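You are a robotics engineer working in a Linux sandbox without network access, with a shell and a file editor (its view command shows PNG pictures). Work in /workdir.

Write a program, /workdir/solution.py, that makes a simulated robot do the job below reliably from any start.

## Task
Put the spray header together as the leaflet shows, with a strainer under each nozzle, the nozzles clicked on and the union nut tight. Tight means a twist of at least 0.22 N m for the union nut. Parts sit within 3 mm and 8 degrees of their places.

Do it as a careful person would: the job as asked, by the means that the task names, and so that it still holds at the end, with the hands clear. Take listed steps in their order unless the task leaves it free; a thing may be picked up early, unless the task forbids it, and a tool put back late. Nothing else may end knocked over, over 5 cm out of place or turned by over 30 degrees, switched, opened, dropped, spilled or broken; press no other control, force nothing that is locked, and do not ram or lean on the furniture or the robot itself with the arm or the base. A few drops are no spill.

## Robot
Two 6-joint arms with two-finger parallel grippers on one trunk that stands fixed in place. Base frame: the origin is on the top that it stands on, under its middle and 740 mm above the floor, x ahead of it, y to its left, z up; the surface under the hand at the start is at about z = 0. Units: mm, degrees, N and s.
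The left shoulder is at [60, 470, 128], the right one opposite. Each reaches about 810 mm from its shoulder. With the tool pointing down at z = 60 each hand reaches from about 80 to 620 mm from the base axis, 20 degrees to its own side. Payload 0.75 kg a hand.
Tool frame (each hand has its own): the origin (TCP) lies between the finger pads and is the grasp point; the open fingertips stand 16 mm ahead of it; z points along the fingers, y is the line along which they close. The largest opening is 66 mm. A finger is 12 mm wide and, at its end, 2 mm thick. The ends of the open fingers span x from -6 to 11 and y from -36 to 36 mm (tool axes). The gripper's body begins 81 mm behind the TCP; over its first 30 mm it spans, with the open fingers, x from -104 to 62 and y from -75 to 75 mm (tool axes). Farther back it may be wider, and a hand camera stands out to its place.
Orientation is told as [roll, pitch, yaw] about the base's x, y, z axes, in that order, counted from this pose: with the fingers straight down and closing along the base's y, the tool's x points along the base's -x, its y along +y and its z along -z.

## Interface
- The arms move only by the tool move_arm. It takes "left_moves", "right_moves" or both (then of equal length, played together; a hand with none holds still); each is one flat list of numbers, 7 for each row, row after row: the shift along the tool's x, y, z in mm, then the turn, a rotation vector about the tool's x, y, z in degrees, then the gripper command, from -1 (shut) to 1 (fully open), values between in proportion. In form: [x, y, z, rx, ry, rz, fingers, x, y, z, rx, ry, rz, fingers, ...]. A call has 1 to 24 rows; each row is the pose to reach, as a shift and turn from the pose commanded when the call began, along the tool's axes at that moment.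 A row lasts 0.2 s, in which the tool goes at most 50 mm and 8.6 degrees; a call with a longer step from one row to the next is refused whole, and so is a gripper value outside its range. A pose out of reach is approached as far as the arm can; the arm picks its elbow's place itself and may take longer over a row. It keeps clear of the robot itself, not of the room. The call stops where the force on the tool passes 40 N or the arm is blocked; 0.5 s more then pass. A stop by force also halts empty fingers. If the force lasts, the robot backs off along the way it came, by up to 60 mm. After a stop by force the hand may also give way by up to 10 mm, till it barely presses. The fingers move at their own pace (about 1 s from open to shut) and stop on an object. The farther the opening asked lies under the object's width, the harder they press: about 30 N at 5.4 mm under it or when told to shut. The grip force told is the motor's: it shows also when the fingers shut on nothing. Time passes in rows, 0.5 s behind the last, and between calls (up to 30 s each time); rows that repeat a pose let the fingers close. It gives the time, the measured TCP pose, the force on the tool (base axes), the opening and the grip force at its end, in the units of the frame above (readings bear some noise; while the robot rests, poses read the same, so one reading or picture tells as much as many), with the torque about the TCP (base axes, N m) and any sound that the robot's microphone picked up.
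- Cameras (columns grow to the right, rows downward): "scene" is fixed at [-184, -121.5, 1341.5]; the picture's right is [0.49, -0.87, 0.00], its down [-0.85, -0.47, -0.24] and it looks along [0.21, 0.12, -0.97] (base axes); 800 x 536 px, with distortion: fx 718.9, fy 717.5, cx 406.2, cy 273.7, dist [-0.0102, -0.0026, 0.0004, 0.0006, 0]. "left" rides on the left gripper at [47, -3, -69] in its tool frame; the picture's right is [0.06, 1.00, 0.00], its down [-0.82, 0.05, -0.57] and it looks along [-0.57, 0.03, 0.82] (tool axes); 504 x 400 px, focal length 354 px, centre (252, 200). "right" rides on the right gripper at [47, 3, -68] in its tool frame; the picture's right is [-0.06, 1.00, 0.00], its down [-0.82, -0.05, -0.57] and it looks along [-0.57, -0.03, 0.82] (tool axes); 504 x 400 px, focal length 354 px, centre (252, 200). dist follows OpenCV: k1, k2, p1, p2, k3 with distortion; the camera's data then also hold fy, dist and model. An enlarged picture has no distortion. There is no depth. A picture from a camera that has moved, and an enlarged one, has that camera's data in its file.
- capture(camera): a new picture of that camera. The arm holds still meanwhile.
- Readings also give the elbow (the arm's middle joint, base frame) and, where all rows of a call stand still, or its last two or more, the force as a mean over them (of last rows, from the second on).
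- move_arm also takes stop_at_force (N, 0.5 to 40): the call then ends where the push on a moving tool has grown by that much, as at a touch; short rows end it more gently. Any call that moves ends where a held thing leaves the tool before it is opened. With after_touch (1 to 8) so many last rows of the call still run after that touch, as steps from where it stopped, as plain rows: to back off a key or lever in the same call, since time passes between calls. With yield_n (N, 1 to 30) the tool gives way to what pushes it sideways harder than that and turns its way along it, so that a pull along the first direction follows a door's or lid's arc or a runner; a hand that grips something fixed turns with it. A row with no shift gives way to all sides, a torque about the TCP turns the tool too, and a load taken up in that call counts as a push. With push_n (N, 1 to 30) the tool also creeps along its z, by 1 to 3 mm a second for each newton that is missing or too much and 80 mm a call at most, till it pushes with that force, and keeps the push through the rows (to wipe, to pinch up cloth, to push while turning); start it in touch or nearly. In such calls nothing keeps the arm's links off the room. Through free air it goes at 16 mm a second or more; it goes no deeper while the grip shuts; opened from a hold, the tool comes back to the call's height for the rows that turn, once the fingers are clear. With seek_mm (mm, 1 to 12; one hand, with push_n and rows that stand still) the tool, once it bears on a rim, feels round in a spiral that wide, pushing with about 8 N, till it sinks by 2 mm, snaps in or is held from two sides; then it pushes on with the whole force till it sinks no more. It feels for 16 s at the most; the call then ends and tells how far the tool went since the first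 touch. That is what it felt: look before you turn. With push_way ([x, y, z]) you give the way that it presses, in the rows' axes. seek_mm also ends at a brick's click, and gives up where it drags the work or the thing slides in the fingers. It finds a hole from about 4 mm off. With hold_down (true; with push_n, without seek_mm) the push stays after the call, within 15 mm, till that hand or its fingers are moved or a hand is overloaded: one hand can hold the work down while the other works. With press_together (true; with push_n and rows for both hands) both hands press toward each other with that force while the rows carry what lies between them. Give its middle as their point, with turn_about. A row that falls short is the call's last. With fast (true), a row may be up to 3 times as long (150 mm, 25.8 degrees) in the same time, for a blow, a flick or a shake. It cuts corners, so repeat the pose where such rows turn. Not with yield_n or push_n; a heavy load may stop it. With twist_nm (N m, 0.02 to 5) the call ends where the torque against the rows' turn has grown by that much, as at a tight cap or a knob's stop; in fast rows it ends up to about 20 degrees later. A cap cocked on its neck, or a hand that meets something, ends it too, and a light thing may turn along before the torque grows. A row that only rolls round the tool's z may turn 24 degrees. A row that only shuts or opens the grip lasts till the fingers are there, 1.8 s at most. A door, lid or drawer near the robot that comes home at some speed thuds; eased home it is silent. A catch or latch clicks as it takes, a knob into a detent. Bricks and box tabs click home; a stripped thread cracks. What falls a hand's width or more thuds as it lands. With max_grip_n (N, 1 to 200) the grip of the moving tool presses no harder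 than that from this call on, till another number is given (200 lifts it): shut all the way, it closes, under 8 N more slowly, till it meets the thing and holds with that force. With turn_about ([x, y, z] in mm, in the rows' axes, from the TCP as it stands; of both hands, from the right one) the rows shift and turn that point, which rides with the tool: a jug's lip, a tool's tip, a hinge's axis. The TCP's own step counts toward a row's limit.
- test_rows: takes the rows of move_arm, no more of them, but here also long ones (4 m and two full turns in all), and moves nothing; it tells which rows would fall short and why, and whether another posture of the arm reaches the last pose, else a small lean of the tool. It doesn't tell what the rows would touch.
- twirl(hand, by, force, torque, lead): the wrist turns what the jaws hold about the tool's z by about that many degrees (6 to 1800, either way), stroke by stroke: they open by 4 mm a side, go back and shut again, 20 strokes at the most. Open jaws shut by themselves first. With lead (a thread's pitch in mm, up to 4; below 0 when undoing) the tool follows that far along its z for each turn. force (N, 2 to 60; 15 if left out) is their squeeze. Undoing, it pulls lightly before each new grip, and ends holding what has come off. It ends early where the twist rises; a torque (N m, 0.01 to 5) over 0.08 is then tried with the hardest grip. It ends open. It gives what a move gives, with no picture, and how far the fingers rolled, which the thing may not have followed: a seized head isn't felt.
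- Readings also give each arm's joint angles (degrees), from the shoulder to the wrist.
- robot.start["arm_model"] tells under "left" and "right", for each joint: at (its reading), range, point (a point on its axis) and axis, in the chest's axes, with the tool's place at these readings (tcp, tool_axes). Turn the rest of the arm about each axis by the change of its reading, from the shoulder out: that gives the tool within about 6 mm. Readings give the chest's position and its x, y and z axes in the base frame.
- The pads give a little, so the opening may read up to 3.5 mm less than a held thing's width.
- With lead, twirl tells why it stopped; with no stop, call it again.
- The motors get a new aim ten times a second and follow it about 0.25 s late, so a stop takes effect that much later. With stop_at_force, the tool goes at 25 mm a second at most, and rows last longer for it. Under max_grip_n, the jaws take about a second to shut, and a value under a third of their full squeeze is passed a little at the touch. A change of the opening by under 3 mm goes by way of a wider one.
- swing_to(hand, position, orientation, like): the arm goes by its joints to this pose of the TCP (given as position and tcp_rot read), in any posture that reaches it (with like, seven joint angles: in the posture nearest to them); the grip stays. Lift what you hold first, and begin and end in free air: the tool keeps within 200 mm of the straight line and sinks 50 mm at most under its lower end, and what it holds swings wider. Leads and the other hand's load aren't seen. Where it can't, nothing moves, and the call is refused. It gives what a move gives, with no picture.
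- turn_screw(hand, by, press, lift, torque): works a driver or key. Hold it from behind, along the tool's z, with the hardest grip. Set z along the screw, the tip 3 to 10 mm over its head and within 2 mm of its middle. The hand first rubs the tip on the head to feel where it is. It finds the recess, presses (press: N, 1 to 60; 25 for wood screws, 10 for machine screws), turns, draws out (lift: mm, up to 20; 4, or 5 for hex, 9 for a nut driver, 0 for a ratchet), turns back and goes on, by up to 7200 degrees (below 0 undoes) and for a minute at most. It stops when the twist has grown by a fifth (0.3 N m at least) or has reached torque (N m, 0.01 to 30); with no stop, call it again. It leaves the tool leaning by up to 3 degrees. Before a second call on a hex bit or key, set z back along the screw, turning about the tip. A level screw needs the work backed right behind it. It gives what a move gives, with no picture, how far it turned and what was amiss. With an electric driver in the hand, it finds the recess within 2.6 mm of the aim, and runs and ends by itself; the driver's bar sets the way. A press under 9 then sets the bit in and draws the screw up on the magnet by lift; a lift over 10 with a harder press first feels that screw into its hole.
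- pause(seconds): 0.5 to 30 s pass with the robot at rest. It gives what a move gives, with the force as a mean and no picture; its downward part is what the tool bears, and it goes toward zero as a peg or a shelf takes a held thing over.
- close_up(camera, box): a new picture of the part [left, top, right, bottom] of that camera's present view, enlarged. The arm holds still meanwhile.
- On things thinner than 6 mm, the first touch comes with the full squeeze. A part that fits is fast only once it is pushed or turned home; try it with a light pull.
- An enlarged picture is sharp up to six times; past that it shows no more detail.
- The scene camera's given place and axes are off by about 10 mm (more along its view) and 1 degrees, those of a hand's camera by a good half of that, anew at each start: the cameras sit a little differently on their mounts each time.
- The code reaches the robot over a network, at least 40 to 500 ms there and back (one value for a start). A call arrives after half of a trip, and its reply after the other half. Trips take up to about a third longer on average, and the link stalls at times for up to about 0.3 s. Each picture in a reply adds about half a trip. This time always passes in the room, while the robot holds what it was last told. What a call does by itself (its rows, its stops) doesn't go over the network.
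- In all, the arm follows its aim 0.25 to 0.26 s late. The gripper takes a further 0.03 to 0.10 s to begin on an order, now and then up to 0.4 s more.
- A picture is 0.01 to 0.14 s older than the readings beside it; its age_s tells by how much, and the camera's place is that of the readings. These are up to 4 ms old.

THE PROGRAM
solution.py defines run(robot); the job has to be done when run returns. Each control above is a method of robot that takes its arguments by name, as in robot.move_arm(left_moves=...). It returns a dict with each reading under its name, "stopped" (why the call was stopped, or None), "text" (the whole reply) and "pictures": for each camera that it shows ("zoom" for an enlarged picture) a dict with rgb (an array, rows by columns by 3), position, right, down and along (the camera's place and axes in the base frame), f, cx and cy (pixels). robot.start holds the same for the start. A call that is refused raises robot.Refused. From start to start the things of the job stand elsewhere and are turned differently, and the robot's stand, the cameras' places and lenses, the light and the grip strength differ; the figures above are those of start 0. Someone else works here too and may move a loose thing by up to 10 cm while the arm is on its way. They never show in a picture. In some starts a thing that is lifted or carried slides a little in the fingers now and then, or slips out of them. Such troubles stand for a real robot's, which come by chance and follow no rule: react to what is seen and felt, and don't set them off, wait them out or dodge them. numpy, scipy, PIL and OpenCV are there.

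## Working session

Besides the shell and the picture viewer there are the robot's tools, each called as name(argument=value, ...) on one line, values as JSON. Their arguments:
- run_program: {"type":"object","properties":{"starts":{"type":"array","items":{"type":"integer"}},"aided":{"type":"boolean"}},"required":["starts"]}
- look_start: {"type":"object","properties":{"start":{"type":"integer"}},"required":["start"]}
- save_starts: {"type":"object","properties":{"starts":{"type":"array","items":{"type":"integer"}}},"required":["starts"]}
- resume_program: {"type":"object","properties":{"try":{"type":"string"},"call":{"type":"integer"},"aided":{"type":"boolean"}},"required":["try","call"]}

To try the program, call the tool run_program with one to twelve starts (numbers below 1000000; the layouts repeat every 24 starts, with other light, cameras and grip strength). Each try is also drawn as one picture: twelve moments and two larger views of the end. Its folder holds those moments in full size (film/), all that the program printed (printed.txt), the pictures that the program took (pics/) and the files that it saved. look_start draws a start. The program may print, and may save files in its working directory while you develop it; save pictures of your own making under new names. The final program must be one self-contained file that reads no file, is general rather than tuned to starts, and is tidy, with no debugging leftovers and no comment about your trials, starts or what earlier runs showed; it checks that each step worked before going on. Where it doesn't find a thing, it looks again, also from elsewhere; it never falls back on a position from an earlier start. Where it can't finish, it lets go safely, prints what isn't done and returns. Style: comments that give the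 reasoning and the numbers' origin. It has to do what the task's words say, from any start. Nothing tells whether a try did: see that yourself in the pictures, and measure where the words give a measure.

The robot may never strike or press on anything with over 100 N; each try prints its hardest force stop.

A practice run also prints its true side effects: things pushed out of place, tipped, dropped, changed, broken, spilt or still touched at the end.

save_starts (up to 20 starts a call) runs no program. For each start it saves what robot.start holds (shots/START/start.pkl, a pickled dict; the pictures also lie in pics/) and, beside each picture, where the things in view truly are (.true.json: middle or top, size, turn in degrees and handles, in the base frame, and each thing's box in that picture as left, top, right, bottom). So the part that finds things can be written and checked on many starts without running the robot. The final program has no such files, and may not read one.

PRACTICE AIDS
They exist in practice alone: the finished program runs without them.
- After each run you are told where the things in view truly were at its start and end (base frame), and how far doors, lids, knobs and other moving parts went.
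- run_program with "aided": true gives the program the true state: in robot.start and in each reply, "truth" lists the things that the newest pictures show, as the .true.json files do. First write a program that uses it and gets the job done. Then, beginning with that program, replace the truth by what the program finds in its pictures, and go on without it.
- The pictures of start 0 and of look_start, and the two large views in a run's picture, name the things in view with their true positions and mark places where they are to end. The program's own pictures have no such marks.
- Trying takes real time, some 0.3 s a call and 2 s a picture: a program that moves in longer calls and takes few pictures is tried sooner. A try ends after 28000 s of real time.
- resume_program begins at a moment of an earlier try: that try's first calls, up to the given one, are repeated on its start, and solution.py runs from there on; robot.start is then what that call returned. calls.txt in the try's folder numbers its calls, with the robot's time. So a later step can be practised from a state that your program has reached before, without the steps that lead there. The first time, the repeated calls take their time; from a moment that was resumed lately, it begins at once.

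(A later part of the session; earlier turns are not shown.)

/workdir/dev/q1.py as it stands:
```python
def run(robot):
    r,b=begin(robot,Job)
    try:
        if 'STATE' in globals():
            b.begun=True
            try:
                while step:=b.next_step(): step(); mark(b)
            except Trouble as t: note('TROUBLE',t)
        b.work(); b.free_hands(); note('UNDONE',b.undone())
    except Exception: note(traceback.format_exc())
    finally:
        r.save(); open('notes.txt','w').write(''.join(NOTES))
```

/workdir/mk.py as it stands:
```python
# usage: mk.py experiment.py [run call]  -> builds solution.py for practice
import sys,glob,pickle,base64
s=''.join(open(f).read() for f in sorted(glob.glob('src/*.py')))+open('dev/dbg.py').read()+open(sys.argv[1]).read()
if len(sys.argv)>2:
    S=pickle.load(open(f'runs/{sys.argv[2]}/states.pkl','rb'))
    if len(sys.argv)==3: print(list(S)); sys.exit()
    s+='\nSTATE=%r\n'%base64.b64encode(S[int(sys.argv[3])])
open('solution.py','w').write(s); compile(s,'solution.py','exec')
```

```bash
cd /workdir && cat src/e_world.py src/f_plan.py
```

```text
# The table

# Points on the camera and on the gripper's body, from TIP in tool axes.
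BODY = np.array([(x, y, -78) for x in (30, 50) for y in (-20, 0, 20)]
                + [(x, y, -h) for h in (97, 127) for x in np.linspace(-107, 59, 9) for y in np.linspace(-75, 75, 8)])

# Where parts may be, and what the hands aim at to look there (x, y, yaw; mirrored for the right hand).
TABLE = np.array([(x, y, 15) for x in range(-20, 411, 25) for y in range(-525, 526, 25)], float)
OUTLOOKS = [(x, y, yaw) for x in (80, 150, 220, 290) for y in range(0, 421, 70) for yaw in (0, -90)]


def hand_points(opening):
    """BODY, and points on the fingers, which widen toward the hand."""
    return np.vstack([BODY, [(x, side * y, -h) for h in (0, 6, 13, 22, 32, 45, 60, 78) for side in (-1, 1)
                             for x in (-5 - 0.35 * h, 0, 5 + 0.3 * h)
                             for y in (opening / 2, min(opening / 2 + 1.5 + 0.58 * h, 75))]])


class Bench:
    """What is known of the table: the header and what is on it, the loose parts, and the room among them."""

    def __init__(self, arms, header):
        self.arms, self.header, self.parts = arms, header, []
        self.level = [0] * 9        # how many parts of its stack each mouth has
        self.fast = set()           # the mouths whose nozzle has clicked or whose nut is tight
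        self.taken = []             # spots that turned out not to be bare
        self.back = 360.0           # the leaflet's foot is at least this far ahead

    def missing(self, kind):
        return [k for k, stack in enumerate(STACKS) if kind in stack[self.level[k]:]]

    def posts(self, but=None):
        """Everything on the table as upright cylinders (x, y, radius, top), but for what stands at one place."""
        bars = [(a, b, 0) for a in np.linspace(-130, 130, 21) for b in (-42, 42)]
        things = [(p, 18, 24) for p in bars @ turn([0, 0, self.header[2]]).T + at(self.header, 0)]
        things.append((self.header, 33, 28))
        for k, mouth in enumerate(mouths(self.header)):
            things.append((mouth, 16 if k == 8 else 10, mouth[2]))
            things += [(mouth, kind.width / 2, kind.seat + kind.shape.height) for kind in STACKS[k][:self.level[k]]]
        for part in self.parts:
            shape = part.kind.shape
            if part.foot is not but:
                things += [(p, shape.radius, p[2] + shape.radius * span(part.axis, UP))
                           for p in np.linspace(part.foot, part.foot + shape.height * part.axis, 3)]
        things += [((0, 0), 50, 70), ((0, 0), 18, 2000)]        # the trunk
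        things += [(arm.shoulder, *size) for arm in self.arms for size in ((105, 25), (55, 170))]
        return np.array([(p[0], p[1], r, top) for p, r, top in things if but is None or span(p, but) > 3])

    def room(self, pose, hand, posts):
        """The least distance in mm between the hand's points in this pose and anything else."""
        p = pose[:3] + hand @ axes(pose[3:]).T
        aside = np.hypot(p[:, None, 0] - posts[:, 0], p[:, None, 1] - posts[:, 1]) - posts[:, 2]
        leaflet = 0.9 * (self.back + 0.42 * p[:, 2] - p[:, 0])       # it leans back by 24 degrees
        return min(np.maximum(aside, p[:, None, 2] - posts[:, 3]).min(), leaflet.min(), p[:len(BODY), 2].min())

    def on_header(self, p):
        a, b, _ = abs(flat(p - at(self.header, 0)) @ turn([0, 0, self.header[2]]))
        return (a < 140 and abs(b - 42) < 15) or (a < 25 and b < 42)

    def sweep(self, places, weights, count):
        """Views from high above, each from where the most is seen of the places that have been seen the least."""
        posts, hand, options = self.posts(), hand_points(66), []
        for arm in self.arms:
            for x, y, yaw in OUTLOOKS:
                pose = aim(arm, np.array([x, y * arm.side, 0]), 330, [0, 10, yaw * arm.side])
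                if self.room(pose, hand, posts) > 30 and arm.reaches(pose):
                    R = axes(pose[3:])
                    rays = places - pose[:3] - R @ (arm.mount[0] - TIP)
                    u, v, w = (rays @ R @ arm.mount[1]).T
                    # In the picture with a margin, above or between the open fingers, and within 40 degrees of plumb.
                    shown = (abs(u) < 0.62 * w) & (abs(v) < 0.48 * w) & ((abs(u) < 0.24 * w) | (v < -0.27 * w))
                    options.append((arm, pose, shown & (np.hypot(*rays.T[:2]) < -0.85 * rays[:, 2])))
        pose = min((arm.pose() for arm in self.arms), key=lambda pose: abs(pose[1]))
        for _ in range(count):
            gains = [weights[shown].sum() * np.exp(-span(pose, other) / 700) for _, other, shown in options]
            arm, pose, shown = options.pop(np.argmax(gains))
            yield overlook(self.arms, arm, pose)
            weights[shown] *= 0.05

    # Looking at the header

    def sight(self, view, k, half, level=None):
        """Where a view shows the top of mouth k's stack, and how surely it is what it should be."""
        mouth, level = mouths(self.header)[k], self.level[k] if level is None else level
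        if level == 0:
            foot, match, share = view.locate(INLET if k == 8 else PORT, mouth, half)
            return foot, match * (share > 0.55)
        kind = STACKS[k][level - 1]
        heights = {NUT: (43, 40, 37), BLUE: (30, 24), RED: (30, 24)}.get(kind, (kind.seat,))       # loose to fast
        shape = NUT_ON_TAIL if kind is NUT else None
        return max((examine(view, kind, at(mouth, z), half, shape) for z in heights), key=lambda hit: hit[1])

    def align(self, view):
        """Fits the header's place to the ports that a view shows; says how well they showed."""
        hits = [self.sight(view, k, 6) for k in range(8)]
        good = [k for k, (_, sure) in enumerate(hits) if sure > 0.45]
        if len(good) < 4:
            return 0.0
        seen, drawn = np.array([hits[k][0][:2] for k in good]) @ [1, 1j], MOUTHS[good, :2] @ [1, 1j]
        angle = np.angle(np.vdot(drawn - drawn.mean(), seen - seen.mean()))
        middle = (seen - drawn * np.exp(1j * angle)).mean()
        self.header = np.array([middle.real, middle.imag, np.degrees(angle)])
        return sum(sure for _, sure in hits)

    def inspect(self):
        """Finds the header anew, and sees what is on each mouth."""
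        tops = {(STACKS[k][n - 1].seat + STACKS[k][n - 1].probe[1], STACKS[k][n - 1].rims) if n else EMPTY_PORT
                for k, n in enumerate(self.level[:8])}
        old = self.header[2]
        found, view = find_header(self.arms, tops)
        fits = []
        for yaw in (found[2], found[2] + 180):      # its two ends differ only by what is on them
            self.header = np.r_[found[:2], yaw]
            fits.append((self.align(view) + 0.2 * np.cos(np.radians(yaw - old)), self.header))
        self.header = max(fits, key=lambda fit: fit[0])[1]
        tops = mouths(self.header) + np.outer([12] * 8 + [25], UP)
        unseen = np.ones(9)
        for view in self.sweep(tops, unseen, 8):
            for k in np.nonzero(unseen)[0]:
                bounds = tops[k] + np.vstack([ring(22, z) for z in (-25, 25)] if k == 8 else [ring(16, z) for z in (-15, 15)])
                if view.shows(bounds).all() and span(tops[k], view.eye) < view.eye[2] - tops[k, 2] and self.review(view.zoom(bounds), k):
                    unseen[k] = 0
            if not unseen.any():
                break

    def review(self, view, k):
        """Corrects the count of the parts on mouth k by a view of it; says whether that view was clear."""
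        now = self.level[k]
        sure = {n: self.sight(view, k, 5, n)[1] for n in range(len(STACKS[k]) + 1) if abs(n - now) < 2}
        note("inspect", k, now, {n: round(float(s), 2) for n, s in sure.items()})
        if sure.get(now + 1, 0) > 0.55:
            self.level[k] += 1
        elif sure[now] < 0.35 and sure.get(now - 1, 0) > 0.6:
            self.level[k] -= 1
            self.fast.discard(k)
        return sure[self.level[k]] > 0.5

    # Looking for the loose parts

    def wanted(self):
        """The kinds of which not all are accounted for; the larger first, as a smaller may seem to lie in them."""
        kinds = sorted(KINDS, key=lambda kind: -kind.shape.radius)
        return [kind for kind in kinds if sum(part.kind is kind for part in self.parts) < len(self.missing(kind))]

    def new(self, part):
        """Whether a part stands clear of the leaflet, the header and the parts that are known."""
        p = part.middle()
        return (p[0] < 425 and not self.on_header(p)
                and all(span(p, other.middle()) > part.kind.shape.radius + other.kind.shape.radius - 4 for other in self.parts))

    def survey(self):
        """Looks over the table till all loose parts are found. Each is confirmed in an enlarged picture."""
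        self.parts = []
        middle = (TABLE[:, 0] > 10) & (TABLE[:, 0] < 390) & (abs(TABLE[:, 1]) < 400)
        for view in self.sweep(TABLE, np.where(middle, 1.0, 0.1), 28):
            for kind in self.wanted():
                for part in standing(view, kind):
                    if kind in self.wanted() and self.new(part):
                        part.foot, sure = examine(view.zoom(part.bounds()), kind, part.foot, 3)
                        note("found", kind.name, part.foot, sure, [t[:2] for t in true(near=part.foot) if span(t[1], part.foot) < 20])
                        if sure > 0.62:
                            self.parts.append(part)
            if not self.wanted():
                break
        self.back = max([self.back] + [part.foot[0] + part.kind.shape.radius + 15 for part in self.parts])


# Choosing arm, grip and pose

def backed(pose, grip):
    """The pose from which the empty hand looks at a part that it grips at `pose`: 38 mm short of its top."""
    distance = grip.kind.shape.height - grip.kind.grip + 38
    return np.r_[pose[:3] - distance * axes(pose[3:])[:, 2], pose[3:]]


def waiting(pose, grip):
    """The pose from which the hand looks at a mouth: the held part is 35 mm over it, and aside so as not to hide it."""
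    kind = grip.kind
    aside = (kind.shape.radius + 1 + 0.75 * grip.slant) * heading(pose[5])
    return lifted(pose, kind.meets - kind.seat + 35) + np.r_[aside, 0, 0, 0]


def opening_for(kind):
    return min(kind.width + 15, 66)


class Planner(Bench):

    def stance(self, arm, grip, foot, axis=UP, looking=backed):
        """The best pose for holding a part here, and its merit; None if there is none.

        Room counts up to 14 mm. Near full stretch the arm steps coarsely, which counts against a pose.
        """
        middle = arm.bearing(foot)
        yaws = middle + np.arange(-165, 166, 15)
        if abs(axis[2]) < 0.7:      # the fingers must close across a lying part
            yaws = np.degrees(np.arctan2(axis[1], axis[0])) + np.arange(-360, 361, 180)
        posts, hand, options = self.posts(foot), hand_points(opening_for(grip.kind)), []
        for yaw in yaws[abs(yaws - middle) < 167]:
            pose = grip.pose(foot, axis, yaw)
            look = looking(pose, grip)
            stretch = max(arm.stretch(look), arm.stretch(lifted(pose, look[2] - pose[2])))
            if abs(pose[4]) < 62 and stretch < 594:
                room = min(self.room(pose, hand, posts), self.room(look, hand, posts))
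                # The forearm must pass the trunk, which stands at the origin.
                forearm = np.linspace(arm.shoulder, pose[:3] - 216 * axes(pose[3:])[:, 2], 20)
                if room > 3 and np.hypot(*forearm.T[:2]).min() > 75:
                    options.append((min(room, 14) - abs(yaw - middle) / 60 - max(stretch - 565, 0) / 6, pose, look))
        for merit, pose, look in sorted(options, key=lambda option: -option[0]):
            if arm.reaches(pose) and arm.reaches(look) and arm.reaches(climb(arm, look)[1], 600):
                return pose, merit
        return None

    def stance_at(self, arm, grip, k):
        """The same for a part at home on mouth k."""
        return self.stance(arm, grip, at(mouths(self.header)[k], grip.kind.seat), looking=waiting)

    def takes(self, part):
        """The ways of taking a part (merit, arm, grip, pose), the best first.

        A slight slant lengthens the reach. The hand pitches 38 degrees one way and 52 the other before it
        meets the table, which together is the quarter turn that stands a lying part up.
        """
        slants = (0, -12, 12, -22, 22) if part.axis[2] > 0.7 else (38, -52, 90, -90) if part.axis[2] > -0.7 else (128, -142)
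        takes = []
        for arm in self.arms:
            for grip in (Grip(part.kind, slant) for slant in slants):
                stance = self.stance(arm, grip, part.foot, part.axis)
                if stance:
                    takes.append((stance[1] - abs(grip.slant) / 6, arm, grip, stance[0]))
        return sorted(takes, key=lambda take: -take[0])

    def direct(self, part, k):
        """The best way of taking a part with which it can go straight onto mouth k; None if there is none."""
        ways = [(take, self.stance_at(*take[1:3], k)) for take in self.takes(part) if abs(take[2].slant) < 30]
        return max(((take[0] + stance[1], *take[1:]) for take, stance in ways if stance), key=lambda take: take[0], default=None)

    def spots(self, arm, grip, k=None):
        """Free spots (as a part there, and the hand's pose) from which the held part can go on toward mouth k.

        It is stood up if the grip allows that, else laid so that the next grip will.
        """
        kind, posts = grip.kind, self.posts()
        upright = abs(grip.slant) < 65
        places = grid(300, 20) + [220, 0, 0]
        free = (np.linalg.norm(places[:, None, :2] - posts[:, :2], axis=2) - posts[:, 2]).min(1)
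        free = np.minimum(free, self.back - places[:, 0]) - (kind.shape.radius if upright else kind.shape.height / 2)
        goal = arm.pose() if k is None else mouths(self.header)[k] if upright else np.array([200, 220 * arm.side])
        for i in np.argsort(np.linalg.norm(places[:, :2] - goal[:2], axis=1) - 4 * np.minimum(free, 40)):
            p = places[i]
            if free[i] < 18 or p[0] < 60 or span(p, arm.shoulder) > 650 or any(span(p, q) < 30 for q in self.taken):
                continue
            for part in [Part(kind, p)] if upright else [laid(kind, p, angle) for angle in range(0, 360, 45)]:
                stance = self.stance(arm, grip, part.foot, part.axis)
                if stance and (k is None or (self.direct(part, k) if upright else any(abs(t[2].slant) < 65 for t in self.takes(part)))):
                    yield part, stance[0]

    def route(self, part, k):
        """The next way of taking a part toward mouth k, and whether it gets there in one go."""
        take = self.direct(part, k)
        if take:
            return take[1:], True
        for take in self.takes(part):
            if next(self.spots(*take[1:3], k), None):
                return take[1:], False
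        raise Trouble(f"no way was found to bring the {part.kind.name} from {np.round(part.foot[:2])}")


def laid(kind, middle, angle):
    """A part that lies on its side. The hose tail rests on its flange and its last barb, so it slopes."""
    axis = unit(heading(angle) - 0.105 * (kind is TAIL) * UP)
    return Part(kind, at(middle, kind.shape.radius) - flat(axis) * kind.shape.height / 2, axis)
```

```bash
cd /workdir && cat src/g_job.py dev/dbg.py dev/st.py dev/pics.py
```

```text
# Doing it

class Job(Planner):

    def __init__(self, arms, header):
        super().__init__(arms, header)
        self.relayed = self.begun = False

    def clear_for(self, arm):
        withdraw(self.arms[arm is self.arms[0]])

    def pick(self, arm, grip, pose, part):
        kind = part.kind
        self.clear_for(arm)
        travel(arm, backed(pose, grip), opening=opening_for(kind))
        foot, sure = examine(arm.look(), kind, part.foot, 13)
        note("pick", kind.name, arm.hand, grip.slant, pose, sure, foot - part.foot)
        if sure < 0.5:
            raise Trouble(f"the {kind.name} is not at {np.round(part.foot[:2])}")
        pose = grip.pose(foot, part.axis, pose[5])
        arm.settle(pose)
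        arm.jaws(0, max_grip_n=200)
        note("  grip", arm.width, (arm.pose() - pose)[:5])
        if not -4 < arm.width - kind.width < 2:        # the pads give, so it reads up to 3.5 mm less
            raise Trouble(f"the {kind.name} was not gripped")
        pose = arm.pose()
        grip.foot = (foot - pose[:3]) @ axes(pose[3:]) * [1, 0, 1]
        arm.grip = grip
        self.parts.remove(part)

    def release(self, arm):
        """Opens the jaws, lifts the hand straight off the part and looks at it."""
        grip, arm.grip, here = arm.grip, None, arm.pose()
        look = backed(here, grip)
        arm.jaws(opening_for(grip.kind))
        arm.move(lifted(here, 0.7 * (look[2] - here[2])), look)
        return arm.look()

    def put(self, arm, k=None):
        """Sets the held part down on a bare spot of the table."""
        grip = arm.grip
        for part, pose in self.spots(arm, grip, k):
            middle = at(part.middle(), 0)
            travel(arm, climb(arm, aim(arm, middle, 230, [0, 0, pose[5]], 12))[1])
            view = arm.look()
            note("put", middle, pose, bare(view, middle, grip.kind.shape.radius + 14))
            if bare(view, middle, grip.kind.shape.radius + 14):
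                break
            self.taken.append(middle)
        else:
            raise Trouble(f"there is no room to put the {grip.kind.name} down")
        grip.measure(view)
        pose = grip.pose(part.foot, part.axis, pose[5])
        travel(arm, lifted(pose, 30))
        arm.descend(lifted(pose, 4))
        height = arm.press(pose, 4, lambda height: 2)
        if height > 6:
            self.taken.append(middle)
            raise Trouble(f"the {grip.kind.name} met something on its way down")
        view = self.release(arm)
        part.foot, sure = examine(view, grip.kind, part.foot, 6)
        note("  stands", height, sure, part.foot, true(near=part.foot))
        if sure < 0.5:
            raise Trouble(f"the {grip.kind.name} did not stay where it was put")
        self.parts.append(part)

    def fit(self, arm, k):
        """Brings the held part home on mouth k. If it lands on the rim, it is lifted and aimed anew."""
        grip, kind = arm.grip, arm.grip.kind
        depth = kind.meets - kind.seat
        # A nozzle is first only slid over its port. The others go home, give or take the 3 mm that the height may be off.
        enough, entered = (9, 13) if kind.shape is NOZZLE else (-7, 2.5) if kind is TAIL else (1.5, min(depth - 4.5, 6))
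        for attempt in range(5):
            stance = self.stance_at(arm, grip, k)
            if stance is None:
                raise Trouble(f"the {kind.name} has swung too far in the fingers")
            home = stance[0]
            travel(arm, waiting(home, grip))
            view = arm.look()
            mouth, sure = self.sight(view, k, 8)
            note("fit", k, attempt, home, sure, flat(mouth - mouths(self.header)[k]))
            if sure < 0.5:
                raise Trouble(f"the place for the {kind.name} is not where it was")
            grip.measure(view)
            home = grip.pose(at(mouth, kind.seat), UP, home[5])
            arm.move(lifted(home, depth + 22))
            arm.descend(lifted(home, depth + 4))
            note("  over", (arm.pose() - home)[:5], true(kind.name.split()[-1], mouth))
            height = arm.press(home, 6, lambda h: 0.5 * h - 3 if 16 < h < depth - 4 else 3.5, enough)
            note("  seat", height, False, true(kind.name.split()[-1], mouth))
            if height > entered:
                arm.seek()
                height = arm.pose()[2] - home[2]
                note("  sought", height, arm.reply["stopped"], true(kind.name.split()[-1], mouth))
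            if height < entered + 1.5:
                break
            arm.move(lifted(arm.pose(), depth + 20 - height))
        else:
            raise Trouble(f"the {kind.name} does not go into its place")
        if kind.shape is NOZZLE:
            # A nozzle clicks on as askew as it is held. Let go for a moment, it drops level onto its bead.
            arm.grip = None
            arm.jaws(kind.width + 6)
            arm.jaws(0)
            arm.press(home, 22, lambda height: 3, -9)
            note("  seat", arm.pose()[2] - home[2], arm.snapped, true(kind.name.split()[-1], mouth))
            arm.grip = grip
        view = self.release(arm)
        _, sure = self.sight(view, k, 8, self.level[k] + 1)
        note("  fitted", sure, true(kind.name.split()[-1], mouth))
        if arm.snapped:
            arm.snapped = False
            self.fast.add(k)
        if sure < 0.5:
            raise Trouble(f"the {kind.name} did not stay in its place")
        self.level[k] += 1

    def bring(self, kind, k):
        """Takes one part a stage nearer to mouth k: onto it, or onto a spot from which that can be done."""
        # Mouths are served from left to right, so the leftmost part goes first; a part just set down goes on.
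        parts = sorted((part for part in self.parts if part.kind is kind), key=lambda part: -part.foot[1])
        part = self.parts[-1] if self.relayed else parts[0]
        self.relayed = False
        (arm, grip, pose), direct = self.route(part, k)
        self.pick(arm, grip, pose, part)
        if direct:
            self.fit(arm, k)
        else:
            self.put(arm, k)
            self.relayed = True

    def click(self, k):
        """Presses a nozzle home with the shut fingers; its top then stands 6 mm lower than when it is loose."""
        tip = Kind("fingertips", None, Shape([(1, 0), (1, 1)]), None, None, 0, 63, 57)
        for slant in (0, -12, 12, -22, 22):
            for arm in sorted(self.arms, key=lambda arm: span(arm.shoulder, mouths(self.header)[k])):
                stance = self.stance(arm, Grip(tip, slant), at(mouths(self.header)[k], 57))
                if stance:
                    self.clear_for(arm)
                    home = stance[0]
                    look = backed(home, Grip(tip, slant))
                    travel(arm, look, opening=30)
                    foot, sure = self.sight(arm.look(), k, 8)
                    if sure < 0.5:
                        raise Trouble("a nozzle is not where it was")
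                    home[:2] = foot[:2]
                    arm.move(lifted(home, 32), opening=0)
                    arm.descend(lifted(home, 10))
                    height = arm.press(home, 22, lambda height: 3)
                    snapped, arm.snapped = arm.snapped, False
                    note("click", k, height, snapped)
                    arm.move(look)
                    if not snapped and height > 3:
                        raise Trouble("a nozzle does not click on")
                    self.fast.add(k)
                    return
        raise Trouble("a nozzle is out of reach")

    def tighten(self):
        """Runs the nut down in long strokes with a light grip, then pulls it tight in small steps."""
        inlet = mouths(self.header)[8]
        arm = min(self.arms, key=lambda arm: span(arm.shoulder, inlet))
        self.clear_for(arm)

        def around(z, yaw):     # the wrist rolls about the TCP; the nut's middle goes a third of the way from there to TIP
            return np.r_[at(inlet, z) + 0.67 * flat(axes([0, 0, yaw]) @ TIP), 0, 0, yaw]

        posts, hand = self.posts(inlet), hand_points(60)
        runs = [[]]
        for yaw in arm.bearing(inlet) + np.arange(150, -151, -10):
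            if self.room(around(43, yaw), hand, posts) > 4:
                runs[-1].append(yaw)
            else:
                runs.append([])
        yaws = max(runs, key=len)
        if len(yaws) < 5:
            raise Trouble("there is no room to turn the nut")
        for stroke in range(2200 // int(yaws[0] - yaws[-1] - 25)):      # some three turns of 2 mm bring it home
            # Each stroke may drag the header a little, so the nut is sighted anew from above.
            travel(arm, around(ALOFT, yaws[0]), opening=60)
            inlet, sure = self.sight(arm.look(), 8, 10)
            note("nut", arm.hand, yaws[0], yaws[-1], sure, inlet, true("header"))
            if sure < 0.5:
                raise Trouble("the nut is not where it was")
            self.header[:2] = inlet[:2]
            arm.settle(around(inlet[2] + NUT.grip, yaws[0]))
            arm.jaws(0, max_grip_n=15)
            if not -4 < arm.width - NUT.width < 3:
                raise Trouble("the nut was not gripped")
            snug = arm.roll(arm.pose()[5] - yaws[-1] - 25, 2, twist_nm=0.15)
            note("  stroke", yaws[0] - arm.pose()[5], arm.twist, arm.width, snug)
            tight = snug and self.pull_tight(arm, yaws[-1])
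            arm.jaws(60, max_grip_n=200)
            arm.move(lifted(arm.pose(), 50), around(ALOFT, arm.pose()[5]))
            if tight:
                self.fast.add(8)
                return self.inspect()
        raise Trouble("the nut does not come tight")

    def pull_tight(self, arm, last_yaw):
        """Turns the gripped nut on in small steps; says whether it came tight before the wrist ran out of room.

        The header begins to turn on the table at about 0.6 N m, so a twist that stays high counts as well.
        """
        arm.jaws(0, max_grip_n=200)
        twists = [0, 0, 0]
        while arm.pose()[5] > last_yaw:
            arm.roll(3 if len(twists) == 3 or twists[-1] > 0.15 else 8)
            note("  pull", arm.twist)
            twists.append(arm.twist)
            if twists[-1] > TIGHT or min(twists[-4:]) > 0.7 * TIGHT:
                return True
        return False

    def next_step(self):
        """The first step of the leaflet that is still open and can be done, as a function; None if there is none."""
        order = np.argsort(-mouths(self.header)[:, 1])
        for kind in KINDS:
            for k in order:
                stack, level = STACKS[k], self.level[k]
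                if stack[level:level + 1] == [kind] and any(part.kind is kind for part in self.parts):
                    return lambda: self.bring(kind, k)
                if stack[-1] is kind and level == len(stack) and k not in self.fast:
                    return self.tighten if kind is NUT else lambda: self.click(k)
        return None

    def free_hands(self):
        """Puts down what is held, opens the jaws and parks both arms."""
        for arm in self.arms:
            if arm.grip and arm.width > arm.grip.kind.width - 5:
                self.put(arm)
            arm.grip = None
            if arm.opening == 0:
                arm.jaws(min(max(arm.width + 15, 30), 66), max_grip_n=200)
        for arm in sorted(self.arms, key=lambda arm: arm.pose()[2]):
            withdraw(arm)

    def undone(self):
        """What is still open, in words."""
        todo = [f"{len(self.missing(kind))} x {kind.name} not fitted" for kind in KINDS if self.missing(kind)]
        loose = [stack[-1] for k, stack in enumerate(STACKS) if self.level[k] == len(stack) and k not in self.fast]
        return todo + [f"{kind.name} not {'tight' if kind is NUT else 'clicked on'}" for kind in loose]

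    def work(self):
        """Works through the leaflet. After any trouble, and at the end, it takes stock with empty hands."""
        for _ in range(10):
            try:
                self.free_hands()
                if self.begun:
                    self.inspect()
                if not self.undone():
                    return
                self.survey()
                self.begun = True
                mark(self)
                if not self.next_step():
                    return
                while step := self.next_step():
                    step()
                    mark(self)
            except Trouble as trouble:
                note("TROUBLE", trouble, [t for t in true() if t[2] > 10])
                print(f"Trouble: {trouble}.")


TIGHT = 0.5     # N m: twice what is asked, as the wrist's own friction is part of the reading

import time,pickle,base64,zlib,traceback
np.set_printoptions(precision=2,suppress=True,linewidth=200)
SPY=[]
NOTES=[]
def note(*a):
    s=' '.join(map(str,['[%d %.0f]'%(SPY[0].n,SPY[0].t) if SPY else '',*[round(float(x),2) if isinstance(x,(float,np.floating)) else x for x in a]]))
    NOTES.append(s+'\n'); open('notes.txt','a').write(s+'\n')
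    if 'UNDONE' in s or 'Traceback' in s: print(s)
def mark(b): SPY[0].mark(b)
def true(name=None,near=None):
    T=[t for t in SPY[0].truth or [] if name is None or name in t['name']]
    if near is not None: T=sorted(T,key=lambda t:span(t['centre'],near))[:1]
    return [(t['name'],t['centre'],t['tilt'],t['foot_top_z'],t['yaw']) for t in T]
class Spy:
    def __init__(s,robot,state=None):
        s.r=robot; s.start=state['start'] if state else robot.start; [p.setdefault('rgb',np.zeros((2,2,3),np.uint8)) for p in s.start['pictures'].values()]; s.Refused=robot.Refused; s.log=[('start',{},s.slim(s.start))]; s.n=state['n'] if state else 0; s.truth=robot.start.get('truth'); s.t=0; SPY.append(s); s.arms=[]; s.bench=None; s.states={}
    def slim(s,o):
        d={a:b for a,b in o.items() if a not in('pictures',)}
        d['pictures']={c:{a:(b if a!='rgb' else cv2.imencode('.png',b)[1]) for a,b in p.items()} for c,p in o.get('pictures',{}).items()}
        if d['pictures']: d['cal']={a.hand:(a.errors.copy(),a.width) for a in getattr(s,'arms',[])}
        d['n']=s.__dict__.get('n',0)
        return d
    def __getattr__(s,name):
        if name=='arms': return []
        def f(**k):
            t0=time.time(); o=getattr(s.r,name)(**k); s.n+=1; t1=time.time(); d=s.slim(o); d['wall']=(t0,t1,time.process_time(),list(o.get('pictures',{})))
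            if name=='move_arm': d['pictures']={}
            s.log.append((name,k,d)); s.truth=o.get('truth',s.truth); s.t=o.get('time',s.t)
            return o
        return f
    def mark(s,b):
        st={k:v for k,v in s.start.items() if k not in('pictures','truth')}; st['pictures']={c:{a:x for a,x in p.items() if a!='rgb'} for c,p in s.start['pictures'].items()}
        s.states[s.n]=zlib.compress(pickle.dumps(dict(n=s.n,start=st,arms=[(a.errors,a.pull,a.opening,a.q) for a in s.arms],header=b.header,back=b.back,extra={k:v for k,v in b.__dict__.items() if k in('level','fast','taken','relayed','begun')},parts=[(KINDS.index(p.kind),{k:v for k,v in p.__dict__.items() if k!='kind'}) for p in b.parts])))
    def save(s): pickle.dump(s.log,open('log.pkl','wb')); pickle.dump(s.states,open('states.pkl','wb'))
def begin(robot,cls=None):
    cls=cls or Bench
    state=pickle.loads(zlib.decompress(base64.b64decode(STATE))) if 'STATE' in globals() else None
    r=Spy(robot,state)
    if state:
        for p in r.start['pictures'].values(): p['rgb']=np.zeros((2,2,3),np.uint8)
    arms=r.arms=[Arm(r,h) for h in('left','right')]
    if state:
        o=robot.pause(seconds=0.5); r.n+=1
        for a,x in zip(arms,state['arms']): a.errors,a.pull,a.opening,a.q=x; a.take(o)
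        b=cls(arms,state['header']); b.back=state['back']; b.__dict__.update(state.get('extra',{}))
        for k,d in state['parts']: p=Part(KINDS[k],None); p.__dict__.update(d); b.parts.append(p)
    else:
        for a in arms: withdraw(a)
        b=cls(arms,calibrate(arms))
    return r,b
# per-fit summary of runs
import re,sys
for run in sys.argv[1:]:
    print('==',run); cur=None
    for l in open(f'/workdir/runs/{run}/notes.txt'):
        m=re.match(r'\[(\d+) \d+\] pick (.*?) (left|right) (\S+) \[(.*?)\] (\S+)',l)
        if m:
            if cur: print(cur)
            p=m[5].split(); cur=f"{m[1]:>4} {m[2][:8]:8} {m[3][0]} {m[4]:>4} ({float(p[0]):.0f},{float(p[1]):.0f}) {m[6]}"
        m=re.match(r'\[(\d+) \d+\] fit (\d) (\d) \[.*?\] (\S+) \[(.*?)\]',l)
        if m: cur+=f" | k{m[2]} {m[4]}"
        m=re.match(r'\[(\d+) \d+\]   held \[.*?\] \S+ (\S+) \[.*?\] \[(.*?)\]',l)
        if m: x=[float(v) for v in m[3].split()]; cur+=f" h{m[2]}[{x[0]:.0f},{x[2]:.0f},{x[3]:.0f}]"
        m=re.match(r'\[(\d+) \d+\]   seat (\S+) (\S+)',l)
        if m: cur+=f" s{float(m[2]):.1f}{'*' if m[3]=='True' else ''}"
        m=re.match(r'\[(\d+) \d+\]   (fitted|stands) (\S+)',l)
        if m: cur+=f" {m[2]} {m[3]}"
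        m=re.match(r'\[(\d+) \d+\] (TROUBLE|UNDONE|click|  tight) (.{0,90})',l)
        if m:
            if cur: print(cur)
            cur=None; print(f'{m[1]:>4}',m[2],m[3])
    if cur: print(cur)
# pics.py run lo hi [cols] : the program's pictures between two calls
exec(open('/workdir/dev/off.py').read())
def pics(run,lo,hi):
    L=pickle.load(open(f'/workdir/runs/{run}/log.pkl','rb')); out=[]
    for nm,k,o in L[1:]:
        if lo<=o['n']<=hi and o['pictures']: out.append((f"{run[-3:]}:{o['n']}",cv2.imdecode(list(o['pictures'].values())[0]['rgb'],1)[:,:,::-1].copy()))
    return out
if __name__=='__main__':
    a=sys.argv[1:]; P=[]
    while a: P+=pics(a[0],int(a[1]),int(a[2])); a=a[3:]
    montage([p[1] for p in P],'tmp/m.png',min(len(P),4 if len(P)<13 else 6),1 if len(P)<13 else .66,[p[0] for p in P])
```

```bash
cd /workdir && python3 mk.py dev/q1.py && python3 -c "
import ast;ast.parse(open('solution.py').read())" && python3 -m pyflakes solution.py 2>/dev/null | head; ls runs | tail -40; cat dev/off.py; cat ed.py
```

```text
011_start8
012_start0
012_start4
013_start0
013_start4
014_start0
014_start12
014_start2
014_start21
014_start4
014_start7
015_start2
015_start21
015_start4
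015_start7
016_start0
017_start0
018_start0
018_start5
018_start8
019_start0
019_start8
020_start0
020_start8
021_start0
022_start0
023_start0
024_start0
025_start0
026_start0
027_start0
027_start4
027_start5
028_start0
028_start4
028_start5
028_start8
029_start0
030_start0
031_start8
import sys,glob,pickle,os; sys.path[:0]=['/workdir']
from tools_montage import montage
exec(''.join(open(f).read() for f in sorted(glob.glob('/workdir/src/*.py'))))
np.set_printoptions(precision=2,suppress=True,linewidth=200)
def note(*a): print(*a)
class R_:
    class Refused(Exception): pass
def load(run,lo=0,hi=10**9):
    L=pickle.load(open(f'/workdir/runs/{run}/log.pkl','rb')); r=R_(); r.start=L[0][2]
    arms={h:Arm(r,h) for h in('left','right')}; V=[]
    cal=[o['cal'] for _,_,o in L if o.get('cal')][-1]
    for h,a in arms.items(): a.errors=cal[h][0]
    for n,(nm,k,o) in enumerate(L):
        for h,a in arms.items():
            if h+'_position' in o and (n+3>=lo and n<=hi): a.take(o)
        if nm in('capture','close_up') and k['camera']!='scene' and lo<=n<=hi:
            p=dict(list(o['pictures'].values())[0]); p['rgb']=cv2.imdecode(p['rgb'],1); a=arms[k['camera']]; a.width=o['cal'][a.hand][1]
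            v=View(a,p); v.n=n; v.truth=o.get('truth'); V.append(v)
    return arms,V,L
def draw(v,outs=(),s=1,box=None,col=(0,0,255)):
    im=v.rgb[:,:,::-1]; o=np.zeros(2)
    if box is not None: im=im[box[1]:box[3],box[0]:box[2]]; o=np.array(box[:2])
    im=cv2.resize(im,None,fx=s,fy=s,interpolation=cv2.INTER_CUBIC)
    for P in outs:
        for u in (v.pixels(P)-o+.5)*s-.5: cv2.circle(im,tuple(int(x*16) for x in u),8,col,-1,cv2.LINE_AA,4)
    return im
def sub(f,*pairs):
    f='/workdir/'+(f if '/' in f else 'src/'+f); s=open(f).read()
    for a,b in zip(pairs[::2],pairs[1::2]):
        assert s.count(a)==1,(f,s.count(a),a); s=s.replace(a,b)
    open(f,'w').write(s)
def between(f,a,b,new):
    f='/workdir/'+(f if '/' in f else 'src/'+f); s=open(f).read(); i=s.index(a); j=s.index(b,i) if b else len(s)
    open(f,'w').write(s[:i]+new+s[j:])
```

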